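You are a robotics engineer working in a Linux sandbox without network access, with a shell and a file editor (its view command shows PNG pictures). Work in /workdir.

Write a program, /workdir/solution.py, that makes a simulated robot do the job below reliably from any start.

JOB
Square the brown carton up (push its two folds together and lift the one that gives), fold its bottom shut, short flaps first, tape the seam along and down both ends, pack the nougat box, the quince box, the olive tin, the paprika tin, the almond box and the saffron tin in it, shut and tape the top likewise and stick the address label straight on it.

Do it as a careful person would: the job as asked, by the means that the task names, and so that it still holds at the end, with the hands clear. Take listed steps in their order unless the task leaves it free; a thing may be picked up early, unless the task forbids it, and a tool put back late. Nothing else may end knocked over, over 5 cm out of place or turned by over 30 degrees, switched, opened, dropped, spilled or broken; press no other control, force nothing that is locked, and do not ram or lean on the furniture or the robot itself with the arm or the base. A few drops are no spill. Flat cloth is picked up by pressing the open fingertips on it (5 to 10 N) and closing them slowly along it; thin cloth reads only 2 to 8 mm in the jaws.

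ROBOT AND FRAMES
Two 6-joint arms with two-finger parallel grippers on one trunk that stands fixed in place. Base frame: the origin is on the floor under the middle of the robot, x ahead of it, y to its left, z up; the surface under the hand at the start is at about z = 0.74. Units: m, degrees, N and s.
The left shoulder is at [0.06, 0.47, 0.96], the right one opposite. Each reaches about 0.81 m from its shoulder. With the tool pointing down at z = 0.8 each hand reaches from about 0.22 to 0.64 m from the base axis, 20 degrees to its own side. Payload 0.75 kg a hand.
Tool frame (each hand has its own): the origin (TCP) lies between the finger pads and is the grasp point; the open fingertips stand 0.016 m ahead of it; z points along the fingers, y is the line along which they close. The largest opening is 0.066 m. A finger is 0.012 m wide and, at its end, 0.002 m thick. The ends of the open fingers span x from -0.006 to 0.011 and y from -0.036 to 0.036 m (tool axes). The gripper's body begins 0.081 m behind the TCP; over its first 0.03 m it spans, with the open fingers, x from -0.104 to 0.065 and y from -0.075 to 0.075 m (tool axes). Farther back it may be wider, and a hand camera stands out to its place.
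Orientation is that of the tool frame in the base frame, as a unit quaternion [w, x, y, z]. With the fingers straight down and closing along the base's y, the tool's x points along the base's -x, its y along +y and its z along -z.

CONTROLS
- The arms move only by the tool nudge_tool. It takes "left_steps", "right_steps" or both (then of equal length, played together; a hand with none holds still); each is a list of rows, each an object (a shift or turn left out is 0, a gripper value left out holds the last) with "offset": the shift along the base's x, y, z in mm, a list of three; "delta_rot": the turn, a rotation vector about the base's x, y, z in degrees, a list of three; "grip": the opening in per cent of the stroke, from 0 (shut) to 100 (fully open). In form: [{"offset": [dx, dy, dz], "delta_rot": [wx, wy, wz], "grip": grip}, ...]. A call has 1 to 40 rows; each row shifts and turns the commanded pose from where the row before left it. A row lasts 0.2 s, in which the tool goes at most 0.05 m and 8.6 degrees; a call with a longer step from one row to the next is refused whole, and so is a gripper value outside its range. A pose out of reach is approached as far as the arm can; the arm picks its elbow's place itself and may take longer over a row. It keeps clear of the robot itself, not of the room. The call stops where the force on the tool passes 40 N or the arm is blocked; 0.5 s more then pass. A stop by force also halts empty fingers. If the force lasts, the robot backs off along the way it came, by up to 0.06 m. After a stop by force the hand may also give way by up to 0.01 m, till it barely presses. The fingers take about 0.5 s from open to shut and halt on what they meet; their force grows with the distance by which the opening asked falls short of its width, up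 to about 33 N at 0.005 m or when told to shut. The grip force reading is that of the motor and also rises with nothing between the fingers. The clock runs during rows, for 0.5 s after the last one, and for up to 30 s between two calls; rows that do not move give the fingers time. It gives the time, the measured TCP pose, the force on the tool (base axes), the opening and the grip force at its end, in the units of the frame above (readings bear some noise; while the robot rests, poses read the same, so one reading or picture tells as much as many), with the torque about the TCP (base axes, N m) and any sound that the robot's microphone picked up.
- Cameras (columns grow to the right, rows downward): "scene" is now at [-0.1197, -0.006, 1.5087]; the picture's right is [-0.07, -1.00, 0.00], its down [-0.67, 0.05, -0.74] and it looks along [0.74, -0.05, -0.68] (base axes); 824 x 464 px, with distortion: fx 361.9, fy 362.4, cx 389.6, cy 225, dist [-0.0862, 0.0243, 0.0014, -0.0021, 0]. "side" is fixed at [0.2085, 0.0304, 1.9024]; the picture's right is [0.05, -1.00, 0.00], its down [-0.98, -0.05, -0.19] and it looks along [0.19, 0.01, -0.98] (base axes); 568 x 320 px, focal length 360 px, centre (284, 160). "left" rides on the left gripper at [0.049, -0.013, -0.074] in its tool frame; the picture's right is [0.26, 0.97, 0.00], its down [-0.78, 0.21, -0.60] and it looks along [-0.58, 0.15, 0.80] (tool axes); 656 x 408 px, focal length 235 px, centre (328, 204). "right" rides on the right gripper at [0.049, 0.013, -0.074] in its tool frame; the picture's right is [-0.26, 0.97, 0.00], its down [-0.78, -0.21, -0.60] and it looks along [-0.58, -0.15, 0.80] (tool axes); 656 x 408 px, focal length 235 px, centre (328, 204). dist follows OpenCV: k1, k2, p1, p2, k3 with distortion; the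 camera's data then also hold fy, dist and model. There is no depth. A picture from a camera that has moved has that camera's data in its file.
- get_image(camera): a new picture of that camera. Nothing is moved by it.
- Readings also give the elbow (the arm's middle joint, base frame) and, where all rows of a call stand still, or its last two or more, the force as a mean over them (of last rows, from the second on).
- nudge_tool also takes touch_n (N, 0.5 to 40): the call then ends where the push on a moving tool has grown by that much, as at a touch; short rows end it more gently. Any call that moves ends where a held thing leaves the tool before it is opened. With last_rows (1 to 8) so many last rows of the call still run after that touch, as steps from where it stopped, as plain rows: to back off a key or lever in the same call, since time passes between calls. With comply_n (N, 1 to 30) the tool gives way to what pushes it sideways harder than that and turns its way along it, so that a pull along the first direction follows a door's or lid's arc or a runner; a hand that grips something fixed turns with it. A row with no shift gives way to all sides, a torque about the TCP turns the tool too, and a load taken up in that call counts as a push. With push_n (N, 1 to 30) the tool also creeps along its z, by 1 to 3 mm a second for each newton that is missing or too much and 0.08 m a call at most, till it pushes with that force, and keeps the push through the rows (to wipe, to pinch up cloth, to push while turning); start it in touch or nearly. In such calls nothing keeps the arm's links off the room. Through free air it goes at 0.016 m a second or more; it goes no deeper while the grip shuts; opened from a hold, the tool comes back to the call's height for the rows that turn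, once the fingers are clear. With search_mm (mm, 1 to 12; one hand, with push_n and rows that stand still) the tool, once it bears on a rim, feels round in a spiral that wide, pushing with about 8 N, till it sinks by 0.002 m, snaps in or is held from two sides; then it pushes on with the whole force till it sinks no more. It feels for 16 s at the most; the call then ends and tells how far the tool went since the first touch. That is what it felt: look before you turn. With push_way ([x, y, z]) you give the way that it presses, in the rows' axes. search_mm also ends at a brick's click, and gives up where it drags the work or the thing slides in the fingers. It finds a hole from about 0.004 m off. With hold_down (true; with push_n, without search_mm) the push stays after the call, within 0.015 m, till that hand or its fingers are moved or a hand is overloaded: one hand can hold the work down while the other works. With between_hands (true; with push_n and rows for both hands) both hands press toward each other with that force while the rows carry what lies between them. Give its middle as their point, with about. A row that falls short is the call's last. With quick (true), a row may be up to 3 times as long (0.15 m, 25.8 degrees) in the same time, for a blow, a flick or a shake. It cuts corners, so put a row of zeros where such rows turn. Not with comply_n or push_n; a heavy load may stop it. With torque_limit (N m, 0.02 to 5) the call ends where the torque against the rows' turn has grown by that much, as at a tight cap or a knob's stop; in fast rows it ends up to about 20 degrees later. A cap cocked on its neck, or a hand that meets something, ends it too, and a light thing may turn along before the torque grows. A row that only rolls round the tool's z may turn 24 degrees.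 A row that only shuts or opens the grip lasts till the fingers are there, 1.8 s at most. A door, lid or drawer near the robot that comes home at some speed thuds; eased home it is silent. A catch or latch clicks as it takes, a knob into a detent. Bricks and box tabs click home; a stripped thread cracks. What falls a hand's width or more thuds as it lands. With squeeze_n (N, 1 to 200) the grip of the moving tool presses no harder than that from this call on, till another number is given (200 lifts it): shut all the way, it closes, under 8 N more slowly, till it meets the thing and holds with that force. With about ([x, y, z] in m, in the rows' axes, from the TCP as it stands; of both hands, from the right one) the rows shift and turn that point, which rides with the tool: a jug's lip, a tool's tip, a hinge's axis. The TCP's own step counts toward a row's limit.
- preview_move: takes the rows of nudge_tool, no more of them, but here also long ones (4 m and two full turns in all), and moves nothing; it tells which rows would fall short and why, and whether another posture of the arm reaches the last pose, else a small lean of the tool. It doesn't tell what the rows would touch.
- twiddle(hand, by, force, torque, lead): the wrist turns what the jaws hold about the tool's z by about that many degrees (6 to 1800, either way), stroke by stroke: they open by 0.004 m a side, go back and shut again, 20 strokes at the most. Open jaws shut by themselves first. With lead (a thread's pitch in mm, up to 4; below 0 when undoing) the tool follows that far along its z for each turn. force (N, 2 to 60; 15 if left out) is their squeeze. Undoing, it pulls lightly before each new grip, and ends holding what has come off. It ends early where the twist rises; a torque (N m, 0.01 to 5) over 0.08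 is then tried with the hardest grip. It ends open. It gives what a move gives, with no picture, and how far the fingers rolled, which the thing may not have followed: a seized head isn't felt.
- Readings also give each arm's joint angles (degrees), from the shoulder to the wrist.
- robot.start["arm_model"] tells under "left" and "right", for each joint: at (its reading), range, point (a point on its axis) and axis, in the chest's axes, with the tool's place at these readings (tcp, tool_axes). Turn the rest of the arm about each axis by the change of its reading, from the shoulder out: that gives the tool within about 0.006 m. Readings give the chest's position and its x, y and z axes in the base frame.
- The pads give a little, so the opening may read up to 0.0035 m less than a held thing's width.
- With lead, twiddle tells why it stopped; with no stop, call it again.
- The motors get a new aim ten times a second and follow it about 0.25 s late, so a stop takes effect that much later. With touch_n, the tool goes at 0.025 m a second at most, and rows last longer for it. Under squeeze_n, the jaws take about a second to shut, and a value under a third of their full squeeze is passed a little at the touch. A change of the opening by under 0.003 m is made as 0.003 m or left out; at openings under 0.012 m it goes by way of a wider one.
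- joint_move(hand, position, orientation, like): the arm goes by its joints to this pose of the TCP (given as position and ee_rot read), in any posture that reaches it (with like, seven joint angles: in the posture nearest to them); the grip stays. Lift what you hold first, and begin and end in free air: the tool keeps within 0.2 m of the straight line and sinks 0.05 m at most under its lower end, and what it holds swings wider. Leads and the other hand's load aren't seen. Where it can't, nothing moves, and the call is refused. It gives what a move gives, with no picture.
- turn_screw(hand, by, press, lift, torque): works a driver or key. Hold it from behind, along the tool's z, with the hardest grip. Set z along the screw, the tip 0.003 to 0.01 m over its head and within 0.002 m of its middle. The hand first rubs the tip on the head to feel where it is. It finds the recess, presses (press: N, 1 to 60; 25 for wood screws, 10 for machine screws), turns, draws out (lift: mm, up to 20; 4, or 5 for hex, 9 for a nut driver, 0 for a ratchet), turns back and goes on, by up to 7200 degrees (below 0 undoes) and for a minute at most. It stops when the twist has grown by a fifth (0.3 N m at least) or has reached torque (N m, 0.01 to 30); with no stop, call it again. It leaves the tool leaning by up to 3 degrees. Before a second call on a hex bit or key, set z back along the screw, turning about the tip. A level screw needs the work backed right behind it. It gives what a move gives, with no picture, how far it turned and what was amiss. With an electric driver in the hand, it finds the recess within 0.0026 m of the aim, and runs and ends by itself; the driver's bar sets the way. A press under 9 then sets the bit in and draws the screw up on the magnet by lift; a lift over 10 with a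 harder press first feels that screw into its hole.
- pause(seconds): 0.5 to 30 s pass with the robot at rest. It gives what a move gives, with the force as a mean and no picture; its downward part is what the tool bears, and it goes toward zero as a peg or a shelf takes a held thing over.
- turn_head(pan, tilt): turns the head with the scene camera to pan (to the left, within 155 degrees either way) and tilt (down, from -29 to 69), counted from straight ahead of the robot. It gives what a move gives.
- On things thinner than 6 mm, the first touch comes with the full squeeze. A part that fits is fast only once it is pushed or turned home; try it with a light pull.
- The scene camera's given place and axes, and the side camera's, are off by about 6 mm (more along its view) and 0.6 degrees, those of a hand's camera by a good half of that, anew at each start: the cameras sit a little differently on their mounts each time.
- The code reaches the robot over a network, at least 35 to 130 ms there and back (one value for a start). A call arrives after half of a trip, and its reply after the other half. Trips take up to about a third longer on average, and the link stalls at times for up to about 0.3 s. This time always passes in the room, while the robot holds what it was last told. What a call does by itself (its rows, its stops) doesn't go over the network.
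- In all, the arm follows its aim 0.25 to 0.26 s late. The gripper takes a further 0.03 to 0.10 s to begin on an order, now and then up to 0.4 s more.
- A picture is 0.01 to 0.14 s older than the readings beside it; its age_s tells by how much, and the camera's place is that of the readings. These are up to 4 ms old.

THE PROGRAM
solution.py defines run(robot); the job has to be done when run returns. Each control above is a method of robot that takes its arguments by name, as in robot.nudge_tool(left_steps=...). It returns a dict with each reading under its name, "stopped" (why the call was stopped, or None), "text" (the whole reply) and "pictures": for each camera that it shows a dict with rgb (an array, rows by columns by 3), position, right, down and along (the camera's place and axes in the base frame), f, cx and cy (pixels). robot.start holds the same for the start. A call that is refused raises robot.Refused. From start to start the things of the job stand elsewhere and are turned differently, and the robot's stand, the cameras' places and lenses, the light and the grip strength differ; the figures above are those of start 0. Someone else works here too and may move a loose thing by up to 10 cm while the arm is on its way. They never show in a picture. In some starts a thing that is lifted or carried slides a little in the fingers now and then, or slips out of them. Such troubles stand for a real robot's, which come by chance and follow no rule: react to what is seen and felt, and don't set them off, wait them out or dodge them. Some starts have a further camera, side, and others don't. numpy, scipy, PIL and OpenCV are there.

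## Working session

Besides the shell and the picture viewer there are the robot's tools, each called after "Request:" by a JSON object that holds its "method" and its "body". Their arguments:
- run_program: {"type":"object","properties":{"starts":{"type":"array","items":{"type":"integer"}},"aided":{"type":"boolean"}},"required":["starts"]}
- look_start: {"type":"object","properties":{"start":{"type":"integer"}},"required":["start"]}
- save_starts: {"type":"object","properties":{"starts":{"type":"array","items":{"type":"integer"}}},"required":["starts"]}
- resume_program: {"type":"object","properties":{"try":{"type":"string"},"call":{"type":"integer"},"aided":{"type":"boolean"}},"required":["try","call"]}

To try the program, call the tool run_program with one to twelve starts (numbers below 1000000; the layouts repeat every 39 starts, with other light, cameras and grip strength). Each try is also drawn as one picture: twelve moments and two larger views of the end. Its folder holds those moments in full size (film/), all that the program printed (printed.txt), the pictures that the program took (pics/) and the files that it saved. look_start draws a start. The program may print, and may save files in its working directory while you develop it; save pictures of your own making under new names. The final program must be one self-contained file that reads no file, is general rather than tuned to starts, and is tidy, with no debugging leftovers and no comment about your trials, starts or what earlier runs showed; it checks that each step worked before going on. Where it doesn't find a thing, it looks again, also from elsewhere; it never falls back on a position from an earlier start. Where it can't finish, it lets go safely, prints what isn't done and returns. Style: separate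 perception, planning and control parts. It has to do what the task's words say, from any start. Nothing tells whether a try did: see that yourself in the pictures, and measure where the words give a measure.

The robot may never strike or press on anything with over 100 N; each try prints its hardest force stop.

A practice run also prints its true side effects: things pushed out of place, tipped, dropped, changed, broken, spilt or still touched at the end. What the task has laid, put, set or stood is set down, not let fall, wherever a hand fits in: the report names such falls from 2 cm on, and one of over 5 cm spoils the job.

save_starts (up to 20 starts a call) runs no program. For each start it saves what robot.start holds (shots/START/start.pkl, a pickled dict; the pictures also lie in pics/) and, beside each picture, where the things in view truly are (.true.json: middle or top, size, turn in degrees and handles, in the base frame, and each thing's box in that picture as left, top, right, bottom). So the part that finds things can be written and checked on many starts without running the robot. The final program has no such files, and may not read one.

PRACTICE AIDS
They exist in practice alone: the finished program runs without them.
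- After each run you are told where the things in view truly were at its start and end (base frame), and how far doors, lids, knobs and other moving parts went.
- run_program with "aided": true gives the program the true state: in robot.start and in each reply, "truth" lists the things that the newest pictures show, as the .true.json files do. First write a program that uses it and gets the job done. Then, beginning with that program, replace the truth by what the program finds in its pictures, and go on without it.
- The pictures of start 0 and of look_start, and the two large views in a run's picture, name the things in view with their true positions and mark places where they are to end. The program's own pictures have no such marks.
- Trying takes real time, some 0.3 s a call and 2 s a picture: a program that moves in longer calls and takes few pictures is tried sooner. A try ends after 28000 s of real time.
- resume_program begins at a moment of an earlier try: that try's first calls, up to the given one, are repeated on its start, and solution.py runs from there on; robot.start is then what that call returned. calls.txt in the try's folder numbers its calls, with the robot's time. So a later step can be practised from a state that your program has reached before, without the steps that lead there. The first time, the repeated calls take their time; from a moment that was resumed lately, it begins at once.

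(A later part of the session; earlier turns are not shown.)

```bash
cd /workdir && cat src/e_plan.py
```

```text
# ======================================================================================
# Planning: room to move, postures and routes
# ======================================================================================

PARK = {h: inverse(h, Pose(SHOULDER[h] + vec(0.27, 0, 0.1), DOWN)) for h in HANDS}
OTHER = {"left": "right", "right": "left"}


def block(low, high):
    return Box(Pose((vec(*low) + high) / 2, np.eye(3)), (vec(*high) - low) / 2)


class Room:
    """What the arms have to keep clear of: the parts of each thing."""

    def __init__(self):
        self.things = {"table": [block((-1, -2, 0), (2, 2, TABLE))],
                       "platform": [block((-0.3, -0.7, 0), (PLATFORM_FRONT - 0.01, 0.7, PLATFORM_TOP - 0.01))],
                       "leaflet": [block((0.58, -0.25, 0), (0.9, 0.3, 0.95))]}

    def gaps(self, balls, but=()):
        """For each ball, how far it keeps from everything."""
        return np.min([part.distance(balls[:, :3]) for name, parts in self.things.items() if name not in but
                       for part in parts], axis=0) - balls[:, 3]


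def between(balls, others):
    """For each ball, how far it keeps from the others."""
    apart = np.linalg.norm(balls[:, None, :3] - others[:, :3], axis=2) - others[:, 3]
    return apart.min(1) - balls[:, 3]


def raised(hand, q, height):
    """A posture like q with the hand that much higher, or as near to that as the arm comes."""
    higher = inverse(hand, forward(hand, q) + Z * height, q)
    if joint_margin(higher) > 0 and np.abs(higher - q).max() < 40 and abs(higher[4]) > 14 and higher[4] * q[4] > 0:
        return higher
    return q - vec(0, np.degrees(height / 0.4), 0, 0, 0, 0)


def route(hand, start, end, gap_at):
    """Postures that lead from start to end; gap_at tells how much room a list of postures has."""
    wanted = min(0.025, gap_at([start]) - 0.002, gap_at([end]) - 0.002)
    home = np.r_[PARK[hand][:3], (start[3:] + end[3:]) / 2]
    home[4] = np.sign(end[4]) * max(abs(home[4]), 30)
    ways = [[raised(hand, start, a)] * (a > 0) + middle + [raised(hand, end, b)] * (b > 0) + [end]
            for middle in ([], [home])
            for a, b in ((0, 0), (0.04, 0), (0, 0.04), (0.04, 0.04), (0.1, 0), (0, 0.1), (0.1, 0.1), (0.2, 0.2))]
    best = (-1, None)
    for way in ways:
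        gap = gap_at([q for a, b in zip([start] + way, way) for q in joint_path(hand, a, b)])
        if gap >= wanted:
            return way
        best = max(best, (gap, way), key=lambda item: item[0])
    if best[0] < min(wanted, 0) - 0.004:
        raise Failure(f"the {hand} arm finds no free way")
    return best[1]


def viewpoints(hand, mount, points, heights, offsets, gap_at):
    """Postures whose hand camera has most of the points in the part of its picture that the fingers leave free."""
    sight, target, found = frame(mount.R @ vec(0, -0.42, 1), x=X), np.mean(points, axis=0), []
    for height, offset, around, roll in itertools.product(heights, offsets, range(0, 360, 60), range(0, 360, 30)):
        eye = target + heading(around + roll / 6) * offset + Z * height
        R = frame(target - eye, x=heading(roll)) @ sight.T
        q = inverse(hand, Pose(eye - R @ mount.p, R))
        if joint_margin(q) > 8 and q[4] > 20 and q[2] > 30 and abs(q[3]) < 100 and abs(q[5]) < 165 and gap_at([q]) > 0.035:
            x, y, z = ((points - eye) @ R @ mount.R).T
            found.append((((np.abs(x) < 1.25 * z) & (np.abs(y + 0.43 * z) < 0.38 * z)).sum(), q))
    return [q for count, q in found if count == max(count for count, _ in found)]


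def shortest_tour(start, postures):
    tour, left = [start], list(postures)
    while left:
        tour.append(left.pop(int(np.argmin([np.abs(q - tour[-1]).max() for q in left]))))
    return tour[1:]


# A stroke is a list of stops of one tool: its pose, and the force and torque that it exerts there.

def wrench(force, lever=(0, 0, 0)):
    """A force that the tool exerts at this offset from the TCP, with its torque."""
    return np.r_[force, cross(lever, force)]


def stop(pose, force=0 * Z):
    return pose, wrench(force, pose.R[:, 2] * TIP)


def rate(hand, stroke, gap_at, flipped=False):
    """The least margin along a stroke, in degrees and millimetres alike, and its first posture."""
    q = inverse(hand, stroke[0][0])
    postures = [flip(q) if flipped and q is not None else q]
    for pose, _ in stroke[1:]:
        postures.append(None if postures[-1] is None else inverse(hand, pose, postures[-1]))
    if postures[-1] is None:
        return -99.0, None
    joints = min(min(joint_margin(q), abs(q[4]) - 10, q[2] - 30) for q in postures)
    return min(joints, 1000 * gap_at(postures)), postures[0]


def best_stroke(hand, strokes, gap_at, near, flips=(False,), enough=12):
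    """The margin, index and first posture of the best of these strokes; earlier ones are preferred."""
    rated = [(*rate(hand, stroke, gap_at, flipped), i) for i, stroke in enumerate(strokes) for flipped in flips]
    margin, q, i = max(rated, key=lambda r: -99 if r[1] is None else
                       min(r[0], enough) - 0.01 * np.abs(r[1] - near).max() - 3 * r[2] / len(strokes))
    return margin, i, q


def leaning(toward, tilt):
    """The direction that points down, and by tilt toward a level direction."""
    return -Z * cosd(tilt) + toward * sind(tilt)


def within_reach(hand, point, z):
    """z, leant away from the shoulder till the wrist is well within reach."""
    away = unit((point - SHOULDER[hand]) * (1, 1, 0))
    for _ in range(60):
        if norm(point - z * (HAND_LENGTH + TIP) - SHOULDER[hand]) < 0.575:
            break
        z = unit(z + away * 0.02)
    return z


def at_edge(point, R, x):
    """The tool's pose that has this point on the fingertips' end, so far along the tool's x."""
    return Pose(point - R @ vec(x, 0, TIP), R)


BACK_EDGE, TIP_MIDDLE, FRONT_EDGE = -0.006, 0.0025, 0.011


def part_way(carton, goal, part):
    return carton.moved(carton.numbers[:3] + (goal.numbers[:3] - carton.numbers[:3]) * part)


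# ======================================================================================
# Planning: the strokes that square the carton up, stand it, fold it and turn it over
# ======================================================================================

def dragging(carton, goal):
    """Both hands press on the flat carton and take it along; they let go after stop -3."""
    strokes = {h: [] for h in HANDS}
    for hand, side in zip(HANDS, (1, -1)):
        R = frame(leaning(-Y * side, 8), y=Y)
        spots = [c.middle + heading(90 + c.yaw - (carton.yaw + goal.yaw) / 2) * side * 0.09
                 for c in (part_way(carton, goal, part) for part in np.linspace(0, 1, 5))]
        poses = [at_edge(spot + Z * 0.004, R, TIP_MIDDLE) for spot in spots]
        force = unit(spots[-1] - spots[0]) * 2 - Z * 6
        strokes[hand] = ([stop(poses[0] + Z * 0.06), stop(poses[0] + Z * 0.012), stop(poses[0]), stop(poses[0], -Z * 6)]
                         + [stop(pose, force) for pose in poses[1:]] + [stop(poses[-1] + Z * 0.003), stop(poses[-1] + Z * 0.06)])
    return strokes


def fold_tools(carton, corner):
    """The tools' axes for pushing on the two folds."""
    left, right = 17 + min(70, 45 * np.clip((corner - 30) / 80, 0, 2)), 20 + 25 * np.clip((corner - 30) / 60, 0, 1)
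    return frame(leaning(carton.u, left), y=carton.w), frame(leaning(-carton.u, right), y=-carton.w)


def popping(carton):
    """Both hands come down beside the flat carton's folds and push; from stop 5 on the right one lifts its fold."""
    u, (left, right) = carton.u, fold_tools(carton, 0)
    low = carton.middle * (1, 1, 0) - u * 0.177 + Z * (TABLE + 0.0055)
    strokes = {"left": [stop(at_edge(low - u * 0.01 + Z * z, left, BACK_EDGE)) for z in (0.07, 0.015, 0)],
               "right": [stop(at_edge(low + u * 0.364 + Z * (z + 0.003), right, BACK_EDGE)) for z in (0.07, 0.015, 0)]}
    for slope, force in ((0.5, 0), (0.5, 6), (2, 8), (4, 10), (6, 12), (8, 14), (10, 16), (12, 18)):
        way = u * cosd(slope) + Z * sind(slope)
        strokes["left"].append(stop(at_edge(low, left, BACK_EDGE), way * force))
        strokes["right"].append(stop(at_edge(low + way * 0.354, right, BACK_EDGE), -way * force))
    return strokes


def squeezing(carton, stops):
    """Both hands on the two sharp folds, through these stops: the corner's angle, how far they press in, how hard."""
    u, strokes = carton.u, {h: [] for h in HANDS}
    for corner, lead, force in stops:
        slope = np.interp(corner, (max(45, carton.corner), 120, 140), (0, 24, 30))
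        foot = (carton.middle * (1, 1, 0) + Z * (TABLE + 0.0035)
                + u * (LENGTH / 2 - WIDTH / 2 * cosd(carton.corner) + 0.05 * (cosd(carton.corner) - cosd(corner))))
        low = foot + LENGTH * (Z * sind(slope) - u * cosd(slope))
        high = foot + WIDTH * (u * cosd(corner - slope) + Z * sind(corner - slope))
        way, (left, right) = unit(high - low), fold_tools(carton, corner)
        strokes["left"].append(stop(at_edge(low - u * 0.003 + Z * 0.002 + way * lead, left, BACK_EDGE), way * force))
        strokes["right"].append(stop(at_edge(high + u * 0.003 - way * lead, right, BACK_EDGE), -way * force))
    return strokes


def standing_up(carton, goal):
    """Ways for the right hand to pinch the lying carton's upper near flap and tip the carton onto its far ones."""
    strokes = []
    for skew in (25, 10, 40):
        poses = []
        for part in np.linspace(0, 1, 13):
            R = rot_z(carton.yaw + (goal.yaw - carton.yaw) * part ** 2) @ rot_x(90 - 90 * part)
            pose = Pose(carton.middle + (goal.middle - carton.middle) * part, R)
            lowest = pose @ vec(0, -(WIDTH + CARD) / 2, -HEIGHT / 2 - FLAP)
            pose = pose + Z * (TABLE + 0.002 * cosd(90 * part) + 0.004 * sind(180 * part) - lowest[2])
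            bend = max(0, 12 - 72 * part)
            way = vec(0, -sind(bend), -cosd(bend))
            hinge = vec(0.02, WIDTH / 2 * sind(carton.corner) + CARD / 2, HEIGHT / 2 + 0.001)
            poses.append(pose @ Pose(hinge - way * 0.052, frame(way * cosd(skew) - X * sind(skew), x=X)))
        under, back = poses[0] - Z * 0.009, -poses[0].R[:, 2]
        strokes.append([stop(p) for p in [under + back * 0.045 + Z * 0.01, under, *poses, poses[-1] - poses[-1].R[:, 2] * 0.05]])
    return strokes


def shifting(carton, goal):
    """Ways to pinch a raised long flap and slide the carton by it."""
    strokes = []
    for side, roll in itertools.product((LEFT, RIGHT), (1, -1)):
        poses = [c.hinge(side) @ Pose(Z * 0.057, frame(-Z, y=roll * Y))
                 for c in (part_way(carton, goal, part) for part in np.linspace(0, 1, 9))]
        strokes.append([stop(p) for p in [poses[0] + Z * 0.045, poses[0], *(p + Z * 0.002 for p in poses), poses[-1] + Z * 0.045]])
    return strokes


SHORT_CREASE, LONG_CREASE = 0.0028, 0.0058  # N m per degree


def folding(carton, side, stops, axes, way=1, pressing=True):
    """Fingertips that fold a flap in (or out, with way -1) through these stops of angle and radius.

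    axes gives the tool's axes from the angle and the point of touch.
    """
    hinge, stroke = carton.hinge(side), []
    ahead, stiffness = -way * hinge.R[:, 1], (LONG_CREASE if side % 2 else SHORT_CREASE) * pressing
    for angle, radius in stops:
        along, face = Z * cosd(angle) + ahead * sind(angle), Z * sind(angle) - ahead * cosd(angle)
        point = hinge.p + Z * 0.001 + along * radius
        R = axes(angle, point)
        lean = atan2d(R[:, 2] @ ahead, -R[2, 2])
        if angle < -lean:  # then the flap's edge rides on the side of the fingers
            point, face = point + (along + R[:, 2]) * (0.07 - radius), -Z * sind(lean) - ahead * cosd(lean)
        thickness = 0.0015 + 0.0085 * abs(face @ R[:, 0]) + 0.002 * abs(face @ R[:, 1])
        moment = stiffness * np.clip(angle - way * carton.flaps[side], 0, 0.22 * max(angle, 0) + 24)
        stroke.append(stop(at_edge(point + face * thickness, R, TIP_MIDDLE), -face * moment / radius))
    return stroke


def led_in(stroke, *offsets):
    """The stroke, after stops at these offsets from its first."""
    return [stop(stroke[0][0] + offset) for offset in offsets] + stroke


def short_side(carton, hand):
    """The short flap that lies toward this hand's side."""
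    return FAR if (carton.u[1] > 0) == (hand == "left") else NEAR


def overfolding(carton, hand, side):
    """A short flap is folded well past shut, so that it stays near shut, and let back; the hold is at stop 8."""
    out = carton.hinge(side).R[:, 1]
    if carton.stance == ON_FLAPS:
        radii = (0.052, 0.05, 0.045, 0.035, 0.026, 0.024, 0.024)

        def axes(angle, point):
            return frame(within_reach(hand, point, leaning(-out, np.interp(angle, (0, 100), (20, 5)))), x=-out)
    else:
        radii = (0.055, 0.055, 0.055, 0.048, 0.04, 0.04, 0.042)

        def axes(angle, point):
            if side == FAR:
                return frame(within_reach(hand, point, leaning(-carton.w, 20)), x=carton.w)
            return frame(within_reach(hand, point, leaning(-out, 22)), x=-out)

    first = min(carton.flaps[side], 85)
    angles = np.maximum((first, 20, 45, 65, 90, 110, 133), first)
    stops = [(a, np.interp(a, (0, 20, 45, 65, 90, 110, 133), radii)) for a in angles]
    back = folding(carton, side, [(a, radii[4]) for a in (110, 80, 60)], axes, pressing=False)
    clear = (out * cosd(first) + Z * sind(first)) * 0.018
    return led_in(folding(carton, side, stops, axes), clear + Z * 0.04, clear) + back + [stop(back[-1][0] + Z * 0.07)]


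def splaying(carton, hand):
    """A long flap is bent outward, out of the way, and let back; the hold is at stop 10."""
    side = LEFT if hand == "left" else RIGHT
    out = carton.hinge(side).R[:, 1]

    def axes(angle, point):
        return frame(within_reach(hand, point, leaning(-out, 25)), x=carton.w)

    first = min(-carton.flaps[side], 60)
    stroke = folding(carton, side, [(a, 0.052) for a in np.linspace(first, 120, 9)], axes, -1)
    back = folding(carton, side, [(a, 0.052) for a in (105, 85, 65)], axes, -1, False)
    clear = (Z * sind(first) - out * cosd(first)) * 0.014
    return led_in(stroke, clear + Z * 0.04, clear) + back + [stop(back[-1][0] + Z * 0.06)]


def closing(carton, hand):
    """Ways to fold a long flap shut."""
    side, strokes = LEFT if hand == "left" else RIGHT, []
    out, first = carton.hinge(side).R[:, 1], carton.flaps[side] - 2
    for skew in (0, 12, 25):
        R = frame(leaning(-out * cosd(skew) + carton.u * sind(skew), 45), x=-Z)
        stroke = folding(carton, side, [(a, 0.052) for a in np.linspace(first, 90, 12)], lambda angle, point: R)
        clear = out * 0.02 + Z * 0.015 * (first > 20)
        back = clear - R[:, 2] * 0.035
        strokes.append(led_in(stroke, back + Z * 0.03, back, clear))
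    return strokes


def on_lid(carton, back, aside, skew, tilt):
    """The left tool's pose with its fingertips on the shut flaps, so far toward the near end and to the left."""
    R = frame(leaning(carton.u * sind(skew) - carton.w * cosd(skew), tilt), x=-Z)
    return at_edge(carton.top - carton.u * back + carton.w * aside, R, FRONT_EDGE)


def flap_arc(carton, angle):
    """From a place on the shut left flap to where that is with the flap at this angle."""
    return 0.0526 * (carton.w * (1 - sind(angle)) + Z * cosd(angle))


def spanning(carton):
    """The left hand folds its flap shut again and holds both down, a finger on each."""
    pose = on_lid(carton, 0.06, 0, 35, 42)
    return ([stop(pose + flap_arc(carton, 35) + Z * 0.02), stop(pose + flap_arc(carton, 38))]
            + [stop(pose + flap_arc(carton, a), -(Z * sind(a) + carton.w * cosd(a)) * (a - 45) / 7.5) for a in range(50, 91, 10)]
            + [stop(pose, -Z * 17)])


def pinning(carton):
    """The left hand holds the carton down beside the tape's way."""
    pose = on_lid(carton, 0.04, 0.053, 25, 45)
    return [stop(pose + Z * 0.012), stop(pose + Z * 0.004), stop(pose, -Z * 3), stop(pose, -Z * 15)]


def turning_over(carton, goal):
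    """The open left hand rolls the carton about the shut right one, which is its other pivot."""
    start, end = carton.middle + Z * 0.002, goal.middle - Z * 0.006
    keys = ([(0, start[2], 4)] * 2 + [(0, 0.89, 4)]
            + [(a, np.interp(a, (0, 25, 90, 180), (0.905, 0.918, 0.91, 0.85)), np.interp(a, (110, 180), (4, 10)))
               for a in range(0, 181, 10)] + [(180, 0.81, 13)] + [(180, end[2], 13)] * 2)
    strokes = {h: [] for h in HANDS}
    for i, (angle, height, tilt) in enumerate(keys):
        c = part_way(carton, goal, angle / 180)
        middle, force = vec(*c.middle[:2], height), c.w * (8 if 0 < i < len(keys) - 1 else 0)
        left = frame(-c.w, y=rot(c.w, 186 + angle) @ c.u) @ rot_y(tilt)
        strokes["left"].append(stop(at_edge(middle + c.w * 0.073, left, BACK_EDGE), -force))
        strokes["right"].append(stop(at_edge(middle - c.w * 0.073 - Z * 0.009, frame(c.w, x=-Z) @ rot_y(35), BACK_EDGE), force))
    for hand, side in zip(HANDS, (1, -1)):
        last, out = strokes[hand][-1][0], goal.w * side
        strokes[hand] = (led_in(strokes[hand], carton.w * side * 0.035 + Z * 0.01, carton.w * side * 0.012)
                         + [stop(last + out * 0.015), stop(last + out * 0.025 + Z * 0.05), stop(last + out * 0.04 + Z * 0.15)])
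    return strokes


# ======================================================================================
# Planning: the strokes with the tape gun, the goods and the label
# ======================================================================================

GUN_GRIP = Pose(vec(-0.178, 0.0355, -0.004), rot_y(-42) @ DOWN)
GUN_WEIGHT, GUN_MIDDLE = 2.8, vec(-0.12, 0.052, 0)


def gun_stop(gun, grip, force=0 * Z):
    """The stop that has the gun at this pose, carried, and exerting this force with its roller."""
    tool = gun @ grip
    return tool, wrench(Z * GUN_WEIGHT, gun @ GUN_MIDDLE - tool.p) + wrench(force, gun.p - tool.p)


def fetching_gun(gun, grip):
    """The gun is gripped at stop 2; backward, this puts it down."""
    tool = gun @ grip
    return [stop(tool - tool.R[:, 2] * 0.06 + Z * 0.03), stop(tool - tool.R[:, 2] * 0.035), stop(tool)] + [
        gun_stop(gun + Z * height, grip) for height in (0.003, 0.02, 0.1)]


TAPING = {  # the roller's middle along the seam and above the lid, its push along the seam and down, the gun's pitch
    "to the far end": [(-0.135, 0.05, 0, 0, 60), (-0.135, -0.045, 0, 0, 60)],
    "up the far end": [(-0.12, -0.045, 0, 0, 60), (-0.12, -0.045, 5, 0, 60), (-0.12, -0.005, 5, 0, 60),
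                       (-0.1184, 0.006, 4.5, 2.5, 60), (-0.114, 0.0104, 2.5, 6, 60), (-0.108, 0.012, 1, 7, 60),
                       (-0.04, 0.012, 1, 7, 56)],
    "along the seam": [(0.03, 0.012, 2, 7, 48), (0.1, 0.012, 2, 7, 40), (0.11, 0.012, 2, 5, 40)],
    "round the near edge": [(0.123, 0.012, 2, 0, 39), (0.125, 0, 1, 2, 38), (0.123, -0.015, 0, 2, 38)],
    "down the near end": [(0.12, -0.02, -4, 2, 38), (0.12, -0.055, -5, 2, 38)],
    "off": [(0.135, -0.05, 0, 0, 42), (0.145, -0.02, 0, 0, 44), (0.14, 0.06, 0, 0, 48)],
}


def taping(carton, grip, *legs):
    """The gun is drawn toward the robot, handle first."""
    way, stroke = -carton.u, []
    for along, above, onward, down, pitch in (row for leg in legs for row in TAPING[leg]):
        nose, up = -way * cosd(pitch) - Z * sind(pitch), Z * cosd(pitch) - way * sind(pitch)
        gun = Pose(carton.top + way * along + Z * above, np.column_stack([nose, up, cross(nose, up)]))
        stroke.append(gun_stop(gun, grip, way * onward - Z * down))
    return stroke


STOWAGE = {  # along and across the carton, above the table; where along its length it is gripped
    "nougat box": (0.055, -0.004, 0.008, 0), "quince box": (0, -0.028, 0.004, 0.012),
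    "olive tin": (-0.056, 0.022, 0.008, -0.012), "paprika tin": (0, 0.037, 0.004, -0.01),
    "almond box": (0, -0.028, 0.038, 0.008), "saffron tin": (0, 0.035, 0.044, -0.004),
}


def goods_grip(name, half):
    return at_tips(vec(STOWAGE[name][3], 0, half[2] - 0.014), frame(leaning(-X, 12), x=X))


def picking(name, box):
    """Ways to take one of the goods; the hand looks from the first stop."""
    tools = [box.pose @ Pose(0 * Z, rot_z(turn)) @ goods_grip(name, box.half) for turn in (0, 180)]
    return [[stop(tool + Z * z) for z in (0.085, 0.028, 0, 0.03, 0.09)] for tool in tools]


def stowed(name, half, carton):
    along, across, floor, _ = STOWAGE[name]
    middle = carton.middle * (1, 1, 0) + carton.u * along + carton.w * across + Z * (TABLE + floor + half[2])
    return Box(Pose(middle, rot_z(carton.yaw + 90)), half)


def stowing(name, half, carton):
    """Goods at the ends go in leaning, so that the hand clears the short flaps; they are let go at stop 3."""
    along, grip, place = STOWAGE[name][0], goods_grip(name, half), stowed(name, half, carton).pose
    tilt = 17 * np.sign(along)
    rise = 0.004 + half[2] * (cosd(tilt) - 1) + half[1] * abs(sind(tilt))
    down = (place.turned(rot(carton.w, -tilt), place.p) + Z * rise) @ grip
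    over = (place - carton.u * along * 0.9 + Z * (rise + 0.035)) @ grip
    top = over + Z * (0.96 - over.p[2])
    return [stop(p) for p in (top, over, down + Z * 0.012, down, down + Z * 0.02, over + Z * 0.02, top)]


def peeling(label):
    """Ways to pinch the label's free end and peel it off; it is pinched at stop 2."""
    way, strokes = label.pose.R[:, 0], []
    for pitch, side in itertools.product((35, 45, 55), (1, -1)):
        tool = at_tips(label.pose.p - way * 0.033, frame(leaning(way, 90 - pitch), y=side * Z))
        strokes.append([stop(tool + way * ahead + Z * up) for ahead, up in
                        ((-0.03, 0.04), (-0.03, 0.002), (0, 0), (0.023, 0.057), (0.023, 0.12))])
    return strokes


LABEL_ASIDE = -0.034


def laying(carton, side):
    """The label is laid along the seam, its hanging end first; the fingers draw out after stop 5."""
    middle, R = carton.top + carton.w * LABEL_ASIDE, frame(leaning(carton.u, 65), y=side * Z)
    poses = [at_tips(middle + carton.u * (0.045 - 0.078 * cosd(a)) + Z * (0.078 * sind(a) + 0.003), R) for a in (30, 20, 10, 0)]
    return [stop(p) for p in (poses[0] + Z * 0.07, poses[0] + Z * 0.015, *poses,
                              poses[-1] - carton.u * 0.04 + Z * 0.004, poses[-1] - carton.u * 0.07 + Z * 0.08)]


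def dabbing(carton, along):
    """The left fingertips press the label on, so far from its middle."""
    pose = on_lid(carton, -along, LABEL_ASIDE, 0, 35)
    return [stop(pose + Z * 0.04), stop(pose + Z * 0.008), stop(pose), stop(pose, -Z * 5), stop(pose + Z * 0.02)]


# ======================================================================================
# Planning: where to work
# ======================================================================================

def rehearse(room, hand, strokes, opening=0.03, flips=(False,), but=(), load=None):
    """The margin of the best of these strokes, the carton and the other arm aside."""
    def gap_at(postures):
        balls = [arm_balls(hand, q, opening, load)[:-12] for q in postures]
        return room.gaps(np.concatenate(balls), ("carton", *but)).min()

    best = -99.0
    for stroke, flipped in itertools.product(strokes, flips):
        best = max(best, rate(hand, stroke, gap_at, flipped)[0])
        if best > 15:
            break
    return best


def carton_room(room, carton):
    """How many millimetres the carton keeps from the other things."""
    corners = np.array([part.corners() for part in carton.parts()])
    points = np.concatenate([corners, (corners + corners[:, ::-1][:, [3, 2, 1, 0, 7, 6, 5, 4]]) / 2]).reshape(-1, 3)
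    return 1000 * room.gaps(np.c_[points, np.zeros(len(points))], ("carton", "table")).min()


def best_place(places, cost, margins, enough=12):
    """The place of least cost, where each of its margins that is not enough costs too."""
    best = (np.inf, None)
    for place in sorted(places, key=cost):
        total = cost(place)
        for margin in margins(place) if total < best[0] else ():
            total += max(enough - margin, 0) ** 2 / 12
            if total >= best[0]:
                break
        best = min(best, (total, place), key=lambda item: item[0])
    return best[1]


def squaring_place(room, carton):
    """Where the flat carton is to lie so that both folds can be pushed."""
    def cost(c):
        shift = norm(c.middle - carton.middle) + abs(c.yaw - carton.yaw) / 400
        return (2 * (shift > 0) + 20 * shift + 0.25 * max(abs(c.yaw + 90) - 12, 0)
                + 100 * max(abs(c.middle[1]) - 0.05, 0) + 100 * max(abs(c.middle[0] - 0.4) - 0.025, 0))

    def margins(c):
        yield carton_room(room, c)
        pop, squeeze = popping(c), squeezing(c, [(a, 0, 0) for a in (45, 90, 135)])
        for hand in HANDS:
            yield rehearse(room, hand, [pop[hand][1:4] + squeeze[hand]], 0.066, but=("table",))
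        if c is not carton:
            start = carton_room(room, carton)
            yield 12 + 2 * (min(carton_room(room, part_way(carton, c, part)) for part in (0.2, 0.4, 0.7)) - min(start, 4))

    grid = itertools.product(np.arange(0.36, 0.47, 0.02), np.arange(-0.14, 0.17, 0.02), range(-130, -49, 10))
    return best_place([carton] + [carton.moved(numbers) for numbers in grid], cost, margins)


def standing_place(room, carton):
    """Where the lying carton is to be stood, for its short bottom flaps to be folded."""
    def cost(c):
        return 60 * abs(c.middle[1]) + 100 * abs(c.middle[0] - 0.39) + 0.2 * abs(c.yaw + 90) + 10 * norm(c.middle - carton.middle)

    def margins(c):
        yield carton_room(room, c) - 15
        yield rehearse(room, "right", [stroke[::3] for stroke in standing_up(carton, c)])
        for hand in HANDS:
            yield rehearse(room, hand, [overfolding(c, hand, short_side(c, hand))[::4]])

    grid = itertools.product((0.37, 0.39, 0.41), np.arange(-0.1, 0.15, 0.02), (-105, -90))
    return best_place([Carton(*numbers, carton.corner, ON_FLAPS) for numbers in grid], cost, margins)


GUN_LOAD = np.c_[GUN_GRIP.inverse() @ GUN_BALLS[:, :3], GUN_BALLS[:, 3]]


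def taping_margins(room, c):
    yield carton_room(room, c) - 10
    yield rehearse(room, "left", [spanning(c)[::7] + pinning(c)[-1:]], 0.066)
    yield rehearse(room, "right", [taping(c, GUN_GRIP, *TAPING)[::2]], 0.018, but=("gun",), load=GUN_LOAD)
    for hand in HANDS:
        yield rehearse(room, hand, [stroke[::4] for stroke in closing(c, hand)])


def turning_margins(room, c, goal):
    for hand, stroke in turning_over(c, goal).items():
        yield rehearse(room, hand, [stroke[::5] + stroke[-4:-1]], 0.066 * (hand == "left"), (hand == "left",), ("table",))


def packing_margins(room, c):
    yield from taping_margins(room, c.with_flaps({LEFT: -73, RIGHT: -73}))
    for hand in HANDS:
        yield rehearse(room, hand, [overfolding(c, hand, short_side(c, hand))[::4]], 0)
        yield rehearse(room, hand, [splaying(c, hand)[::5]])
    for name in ("nougat box", "olive tin"):
        yield rehearse(room, "left", [stowing(name, np.array(GOODS[name][0]) / 2, c)[:4]], 0.05)
    yield rehearse(room, "right", [laying(c, side)[::2] for side in (1, -1)], 0.008, (True, False))


def stations(stance):
    grid = itertools.product(np.arange(0.355, 0.45, 0.015), np.arange(-0.135, 0.1, 0.015), (18, 25, 32, 39, 46))
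    return [Carton(*numbers, 90, stance) for numbers in grid]


def station_cost(c):
    return 60 * norm(c.middle[:2] - (0.385, -0.03)) + 0.15 * abs(c.yaw - 32)


def bottom_station(room):
    return best_place(stations(ON_FLAPS), station_cost, lambda c: taping_margins(room, c))


def top_station(room, carton):
    """Where the carton is to come down when it is turned over."""
    return best_place(stations(UPRIGHT), station_cost,
                      lambda c: itertools.chain(turning_margins(room, carton, c), packing_margins(room, c)))
```

```bash
cd /workdir && cat src/a_base.py src/f_ctrl.py
```

```text
"""Squares a flat carton up, shuts and tapes it, packs it, and labels it, with two soft arms."""
import functools
import itertools

import cv2
import numpy as np
from scipy.ndimage import map_coordinates
from scipy.optimize import least_squares
from scipy.spatial.transform import Rotation

# ======================================================================================
# Geometry and the arms' kinematics (metres and degrees)
# ======================================================================================

X, Y, Z = np.eye(3)
HANDS = ("left", "right")


class Failure(Exception):
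    """A step cannot be done."""


def vec(*values):
    return np.array(values, float)


def norm(v):
    return float(np.linalg.norm(v))


def unit(v):
    return np.asarray(v, float) / max(norm(v), 1e-12)


def cross(a, b):
    return vec(a[1] * b[2] - a[2] * b[1], a[2] * b[0] - a[0] * b[2], a[0] * b[1] - a[1] * b[0])


def cosd(a):
    return np.cos(np.radians(a))


def sind(a):
    return np.sin(np.radians(a))


def atan2d(y, x):
    return np.degrees(np.arctan2(y, x))


def wrap(a, period=360.0):
    return (a + period / 2) % period - period / 2


def heading(yaw):
    return vec(cosd(yaw), sind(yaw), 0)


def rot_x(a):
    c, s = cosd(a), sind(a)
    return np.array([[1, 0, 0], [0, c, -s], [0, s, c]])


def rot_y(a):
    c, s = cosd(a), sind(a)
    return np.array([[c, 0, s], [0, 1, 0], [-s, 0, c]])


def rot_z(a):
    c, s = cosd(a), sind(a)
    return np.array([[c, -s, 0], [s, c, 0], [0, 0, 1]])


def from_rotvec(w):
    return Rotation.from_rotvec(np.radians(w)).as_matrix()


def to_rotvec(R):
    return np.degrees(Rotation.from_matrix(R).as_rotvec())


def rot(axis, angle):
    return from_rotvec(unit(axis) * angle)


def frame(z, y=None, x=None):
    """Axes with this z, and with y or x as near as can be to the one given."""
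    z = unit(z)
    if y is not None:
        y = unit(y - z * (y @ z))
        return np.column_stack([cross(y, z), y, z])
    x = unit(x - z * (x @ z))
    return np.column_stack([x, cross(z, x), z])


class Pose:
    """A place p and axes R."""

    def __init__(self, p, R):
        self.p, self.R = np.asarray(p, float), R

    def __matmul__(self, other):
        if isinstance(other, Pose):
            return Pose(self.p + self.R @ other.p, self.R @ other.R)
        return np.asarray(other, float) @ self.R.T + self.p

    def __add__(self, shift):
        return Pose(self.p + shift, self.R)

    def __sub__(self, shift):
        return Pose(self.p - shift, self.R)

    def inverse(self):
        return Pose(-self.R.T @ self.p, self.R.T)

    def turned(self, R, about):
        return Pose(about + R @ (self.p - about), R @ self.R)

    def gap(self, other):
        return norm(other.p - self.p), norm(to_rotvec(other.R @ self.R.T))

    def towards(self, other, part):
        turn = from_rotvec(to_rotvec(other.R @ self.R.T) * part)
        return Pose(self.p + (other.p - self.p) * part, turn @ self.R)


UPPER_ARM, FOREARM, HAND_LENGTH, ELBOW_SKEW = 0.3058, 0.300, 0.1997, 11.28
SHOULDER = {"left": vec(0.06, 0.47, 0.96), "right": vec(0.06, -0.47, 0.96)}
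MIRROR = {"left": -1, "right": 1}
JOINT_RANGE = np.array([[-175, 175], [-104, 70], [2, 178], [-175, 175], [-105, 126], [-175, 175]], float)
JOINT_SLACK = vec(0, 0, 0, 0, 0, 7)  # a roll that falls so far short does no harm
WRIST_TO_TOOL = np.array([[0, 0, 1], [0, 1, 0], [-1, 0, 0]], float)
TIP = 0.016
DOWN = frame(-Z, y=Y)


def arm_chain(hand, q):
    """The tool's pose, the elbow, the wrist and the six joint axes."""
    m = MIRROR[hand]
    R1 = rot_z(m * q[0])
    R2 = R1 @ rot_y(q[1] + ELBOW_SKEW - 90)
    R3 = R2 @ rot_y(q[2] - ELBOW_SKEW)
    R4 = R3 @ rot_x(m * q[3])
    R6 = R4 @ rot_y(q[4]) @ rot_x(m * q[5])
    elbow = SHOULDER[hand] + R2[:, 0] * UPPER_ARM
    wrist = elbow + R3[:, 0] * FOREARM
    axes = np.array([m * Z, R1[:, 1], R1[:, 1], m * R3[:, 0], R4[:, 1], m * R6[:, 0]])
    return Pose(wrist + R6[:, 0] * HAND_LENGTH, R6 @ WRIST_TO_TOOL), elbow, wrist, axes


def forward(hand, q):
    return arm_chain(hand, q)[0]


def inverse(hand, pose, near=None):
    """Joint angles for a pose (elbow up), continuing from `near`; None out of reach."""
    m = MIRROR[hand]
    d = pose.p - pose.R[:, 2] * HAND_LENGTH - SHOULDER[hand]
    span = norm(d)
    if not 0.1 < span < UPPER_ARM + FOREARM - 1e-4:
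        return None
    swing = atan2d(d[1], d[0])
    bend = np.degrees(np.arccos((span ** 2 - UPPER_ARM ** 2 - FOREARM ** 2) / (2 * UPPER_ARM * FOREARM)))
    rise = atan2d(d[2], np.hypot(d[0], d[1])) + atan2d(FOREARM * sind(bend), UPPER_ARM + FOREARM * cosd(bend))
    M = (rot_z(swing) @ rot_y(bend - rise)).T @ pose.R @ WRIST_TO_TOOL.T
    q = vec(m * swing, 90 - rise - ELBOW_SKEW, bend + ELBOW_SKEW, m * atan2d(M[1, 0], -M[2, 0]),
            np.degrees(np.arccos(np.clip(M[0, 0], -1, 1))), m * atan2d(M[0, 1], M[0, 2]))
    if near is None:
        return q
    flipped = q * vec(1, 1, 1, 1, -1, 1) + vec(0, 0, 0, 180, 0, 180)
    return min((near + wrap(c - near) for c in (q, flipped)), key=lambda c: norm(c - near))


def flip(q):
    """The wrist's other posture for the same pose."""
    return wrap(q * vec(1, 1, 1, 1, -1, 1) + vec(0, 0, 0, 180, 0, 180))


def joint_path(hand, start, end):
    """Even steps by the joints."""
    marks = [forward(hand, start + (end - start) * k / 4) for k in range(5)]
    longest = max(max(np.array(m.gap(n)) / (0.036, 6.5)) for m, n in zip(marks, marks[1:]))
    count = int(np.ceil(max(4 * longest, np.abs(end - start).max() / 9, 1e-6)))
    return [start + (end - start) * (k + 1) / count for k in range(count)]


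def joint_margin(q):
    if q is None:
        return -99.0
    return float((np.minimum(q - JOINT_RANGE[:, 0], JOINT_RANGE[:, 1] - q) + JOINT_SLACK).min())


def at_tips(point, R, ahead=TIP):
    """The tool's pose that has the middle between the fingertips at this point."""
    return Pose(point - R[:, 2] * ahead, R)


@functools.cache
def hand_balls(opening):
    """The hand as balls (x, y, z, radius) in the tool's axes."""
    fingers = [(0.0025, side * (opening / 2 + 0.7 * r - 0.004), z, r) for side in (-1, 1)
               for z, r in zip(np.linspace(0.009, -0.066, 8), np.linspace(0.008, 0.023, 8))]
    rail = [(0, y, -0.1, 0.027) for y in (-0.055, -0.025, 0.025, 0.055)]
    cameras = [(-0.078, 0, -0.105, 0.032), (-0.04, 0, -0.12, 0.022), (0.048, 0, -0.095, 0.021)]
    return np.array(fingers + rail + cameras + [(0, 0, -0.135, 0.038), (0, 0, -0.175, 0.036)])


def arm_balls(hand, q, opening, load=None):
    """The hand, the balls of its load if any, and the arm's links."""
    tool, elbow, wrist, _ = arm_chain(hand, q)
    balls = hand_balls(round(opening, 3)) if load is None else np.r_[hand_balls(round(opening, 3)), load]
    links = np.r_[np.linspace(wrist, elbow, 8), np.linspace(elbow, SHOULDER[hand], 7)[1:]]
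    return np.r_[np.c_[tool @ balls[:, :3], balls[:, 3]], np.c_[links, np.full(len(links), 0.045)]]


HAND_HULL = np.array([(x, y, z) for x in (-0.104, 0.065) for y in (-0.075, 0.075) for z in (-0.081, -0.111)]
                     + [(x, y, z) for x in (-0.03, 0.03) for y in (-0.03, 0.03) for z in (-0.16, -0.23)]
                     + [(0, y, TIP) for y in (-0.036, 0.036)])
PLATFORM_FRONT, PLATFORM_TOP = 0.185, 0.83


def platform_clearance(pose):
    """How far the hand keeps from the platform that the arms stand on."""
    hull = pose @ HAND_HULL
    return float(np.maximum(hull[:, 0] - PLATFORM_FRONT, hull[:, 2] - PLATFORM_TOP).min())

# ======================================================================================
# Control: soft arms with friction, aimed so that they come to rest where wanted
# ======================================================================================

FRICTION_BAND = vec(0.27, 0.28, 0.33, 0.17, 0.17, 0.39)
COMPLIANCE = vec(0.8, 0.26, 0.27, 1.0, 0.45, 3.0)  # degrees per N m
ROWS_PER_CALL = 40
WRIST_BEND = 12
NO_PUSH = np.zeros(6)


class Arm:
    """What is known of one arm: its readings, their zero errors, and what it was last told."""

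    def __init__(self, hand, reply):
        self.hand = hand
        self.zero = np.zeros(6)
        self.read(reply)
        self.resync()

    def read(self, reply):
        h = self.hand
        coarse = np.delete(np.array(reply[h + "_joint angles"], float), 2)
        fine = inverse(h, told_tool(h, reply), coarse)
        self.q = fine if fine is not None and np.abs(fine - coarse).max() < 0.15 else coarse
        self.force = np.array(reply[h + "_ft_force"], float)
        self.torque = np.array(reply[h + "_ft_torque"], float)
        self.opening = reply[h + "_gripper_width"]

    def resync(self):
        """Takes the arm's present place for the one that is wanted."""
        self.wanted = self.q.copy()
        self.way = np.zeros(6)
        self.aim = self.q - self.sag(self.q)
        self.push, self.extra = NO_PUSH, np.zeros(6)
        self.doubt = 1.0

    @property
    def pose(self):
        return forward(self.hand, self.q + self.zero)

    @property
    def goal(self):
        return forward(self.hand, self.wanted + self.zero)

    @property
    def shortfall(self):
        return self.goal.p - self.pose.p

    @property
    def blocked(self):
        """Whether the tool feels more than friction explains."""
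        return norm(self.force + self.push[:3]) > 11

    def sag(self, q):
        """How far the arm's weight bends each joint."""
        tool, elbow, wrist, axes = arm_chain(self.hand, q)
        middle = wrist + 0.1 * tool.R[:, 2]
        shoulder = SHOULDER[self.hand]

        def lever(joint, origin, point):
            return cross(axes[joint], point - origin)[2]

        return -vec(0, 1.9 * lever(1, shoulder, elbow) + 1.7 * lever(1, shoulder, middle),
                    2.0 * lever(2, elbow, middle), 5.3 * lever(3, wrist, middle), 3.0 * lever(4, wrist, middle), 0)

    def give(self, q, push):
        """How far each joint yields while the tool exerts this force and torque."""
        tool, elbow, wrist, axes = arm_chain(self.hand, q)
        origins = (SHOULDER[self.hand], SHOULDER[self.hand], elbow, wrist, wrist, wrist)
        return COMPLIANCE * [axis @ (cross(tool.p - o, push[:3]) + push[3:]) for axis, o in zip(axes, origins)]

    def joints_along(self, poses):
        path, q = [], self.wanted + self.zero
        for pose in poses:
            q = inverse(self.hand, pose, q)
            if joint_margin(q) < -2:
                raise Failure(f"the {self.hand} arm does not reach {pose.p.round(3)}")
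            path.append(q - self.zero)
        return path

    def row_to(self, q):
        """The row that brings the joints to q, ahead of them by their friction, sag and load."""
        q = np.clip(q, JOINT_RANGE[:, 0] + 1, JOINT_RANGE[:, 1] - 1)
        sag = self.sag(q)
        self.way = np.clip(self.way + (q - self.wanted) / 0.1, -1, 1)
        aim = q - sag + self.way * (FRICTION_BAND + 0.45 * np.abs(sag)) + self.give(q, self.push) + self.extra
        aim = np.clip(aim, JOINT_RANGE[:, 0] - 1, JOINT_RANGE[:, 1] + 1)
        old, new = forward(self.hand, self.aim), forward(self.hand, aim)
        self.wanted, self.aim = q, aim
        return {"offset": ((new.p - old.p) * 1000).tolist(), "delta_rot": to_rotvec(new.R @ old.R.T).tolist()}

    def learn(self, gain):
        """In free air, what is left between wanted and read tells where the aim truly is."""
        if self.blocked:
            return
        self.aim = self.aim + max(gain, self.doubt) * np.clip(self.q - self.wanted, -3, 3)
        self.doubt *= 0.5


class Body:
    """Moves both arms through true poses."""

    def __init__(self, robot):
        self.robot = robot
        self.arms = {h: Arm(h, robot.start) for h in HANDS}
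        self.left, self.right = self.arms["left"], self.arms["right"]
        self.reply = robot.start

    def take(self, reply):
        self.reply = reply
        for arm in self.arms.values():
            arm.read(reply)
        return reply

    def send(self, rows, **options):
        """Plays rows; False if a force or an obstacle stopped them."""
        count = len(next(iter(rows.values())))
        for first in range(0, count, ROWS_PER_CALL):
            steps = {h + "_steps": r[first:first + ROWS_PER_CALL] for h, r in rows.items()}
            reply = self.take(self.robot.nudge_tool(**steps, **options))
            if reply["stopped"]:
                break
        return self.followed(reply, rows)

    def move(self, paths, push=None, step=0.032, turn=6.0, **options):
        """paths: for each hand a pose or a list of poses, passed in step with the other hand's.

        push: for each hand what the tool is to exert there (likewise one or a list); else it stays.
        """
        def listed(item):
            return item if isinstance(item, list) else [item]

        stops = {h: listed(p) for h, p in paths.items()}
        pushes = {h: [np.r_[f, 0, 0, 0][:6] for f in listed((push or {}).get(h, self.arms[h].push))] for h in paths}
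        last = {h: (self.arms[h].goal, self.arms[h].push) for h in paths}
        poses, loads = {h: [] for h in paths}, {h: [] for h in paths}
        for i in range(max(map(len, [*stops.values(), *pushes.values()]))):
            ahead = {h: (stops[h][min(i, len(stops[h]) - 1)], pushes[h][min(i, len(pushes[h]) - 1)]) for h in paths}
            gaps = np.array([(*last[h][0].gap(ahead[h][0]), norm(ahead[h][1] - last[h][1])) for h in paths])
            count = max(1, int(np.ceil((gaps / (step, turn, 4.0)).max() - 1e-6)))
            for h, part in itertools.product(paths, np.arange(1, count + 1) / count):
                poses[h].append(last[h][0].towards(ahead[h][0], part))
                loads[h].append(last[h][1] + (ahead[h][1] - last[h][1]) * part)
            last = ahead
        return self.play({h: self.arms[h].joints_along(poses[h]) for h in paths}, loads, **options)

    def play(self, joints, loads=None, grip=None, free=True, rest=0, **options):
        """free: the move ends in free air, so that what contact added to the aim is dropped."""
        rows = {h: [] for h in joints}
        for h, path in joints.items():
            arm = self.arms[h]
            for i, q in enumerate(path):
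                arm.push = loads[h][i] if loads else arm.push
                arm.extra = arm.extra * (1 - free / min(3 - min(i, 2), len(path) - i))
                rows[h].append(arm.row_to(q))
            rows[h] += [{} for _ in range(rest)]
        rows = within_limits(rows)
        for h, opening in (grip or {}).items():
            rows[h][0]["grip"] = float(np.clip(opening / 0.066 * 100, 0, 100))
        done = self.send(rows, **options)
        if done and free:
            for h in joints:
                self.arms[h].learn(0.35)
        return done

    def insist(self, *hands, gain=1.0, limit=2.0):
        """Against something springy: leads the aim further by what the joints still lack."""
        for h in hands:
            arm = self.arms[h]
            arm.extra = arm.extra + gain * np.clip(arm.wanted - arm.q, -limit, limit)
        return self.play({h: [self.arms[h].wanted] for h in hands}, free=False)

    def travel(self, routes, **options):
        """Goes by the joints through a list of true joint angles for each hand."""
        paths = {}
        for h, stops in routes.items():
            arm, paths[h] = self.arms[h], []
            start = arm.wanted
            for end in np.array(stops) - arm.zero:
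                if start[4] * end[4] < 0:
                    middle = start + (end - start) * np.clip(start[4] / (start[4] - end[4]), 0.3, 0.7)
                    middle[4] = np.sign(start[4]) * WRIST_BEND
                    if not (self.play({h: paths[h] + joint_path(h, start, middle)}) and self.bend_over(h)):
                        return False
                    start, paths[h] = arm.wanted, []
                start, paths[h] = end, paths[h] + joint_path(h, start, end)
        count = max(map(len, paths.values()))
        return self.play({h: path + path[-1:] * (count - len(path)) for h, path in paths.items()}, **options)

    def bend_over(self, hand):
        """Bends the wrist through straight to its other side, which rows cannot be trusted to do."""
        arm = self.arms[hand]
        arm.row_to(arm.wanted * vec(1, 1, 1, 1, -1, 1))
        aim = forward(hand, arm.aim)
        try:
            reply = self.robot.joint_move(hand=hand, position=aim.p.tolist(), like=np.insert(arm.aim, 2, 0).tolist(),
                                          orientation=np.roll(Rotation.from_matrix(aim.R).as_quat(), 1).tolist())
        except self.robot.Refused:
            arm.resync()
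            return False
        return self.followed(self.take(reply), [hand])

    def followed(self, reply, hands):
        """Whether the arms did as told; if not, they go on from where they are."""
        astray = any(abs(self.arms[h].q[3] - self.arms[h].wanted[3]) > 60 for h in hands)
        if not (astray or reply["stopped"] or any("out of reach" in key for key in reply)):
            return True
        for h in hands:
            self.arms[h].resync()
        return False

    def settle(self, *hands, tolerance=0.0012, tries=3):
        """Takes out what friction has left of the last move."""
        for _ in range(tries):
            rows = {}
            for h in hands:
                arm = self.arms[h]
                if norm(arm.shortfall) > tolerance and not arm.blocked:
                    miss = arm.wanted - arm.q
                    arm.way = np.where(np.abs(miss) > 0.08, np.sign(miss), arm.way)
                    rows[h] = [arm.row_to(arm.wanted)]
            if not rows or not self.send(within_limits(rows)):
                return
            for h in rows:
                self.arms[h].learn(0.7)

    def grip(self, hand, opening, **options):
        self.send({hand: [{"grip": float(np.clip(opening / 0.066 * 100, 0, 100))}]}, **options)
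        return self.arms[hand].opening


def within_limits(rows):
    """Splits rows that are longer than the robot allows."""
    out = {h: [] for h in rows}
    for together in zip(*rows.values()):
        size = max(max(norm(r.get("offset", 0)) / 49, norm(r.get("delta_rot", 0)) / 8.4) for r in together)
        parts = max(1, int(np.ceil(size)))
        for h, row in zip(rows, together):
            out[h] += [{key: [x / parts for x in value] for key, value in row.items()} for _ in range(parts)]
    return out
```

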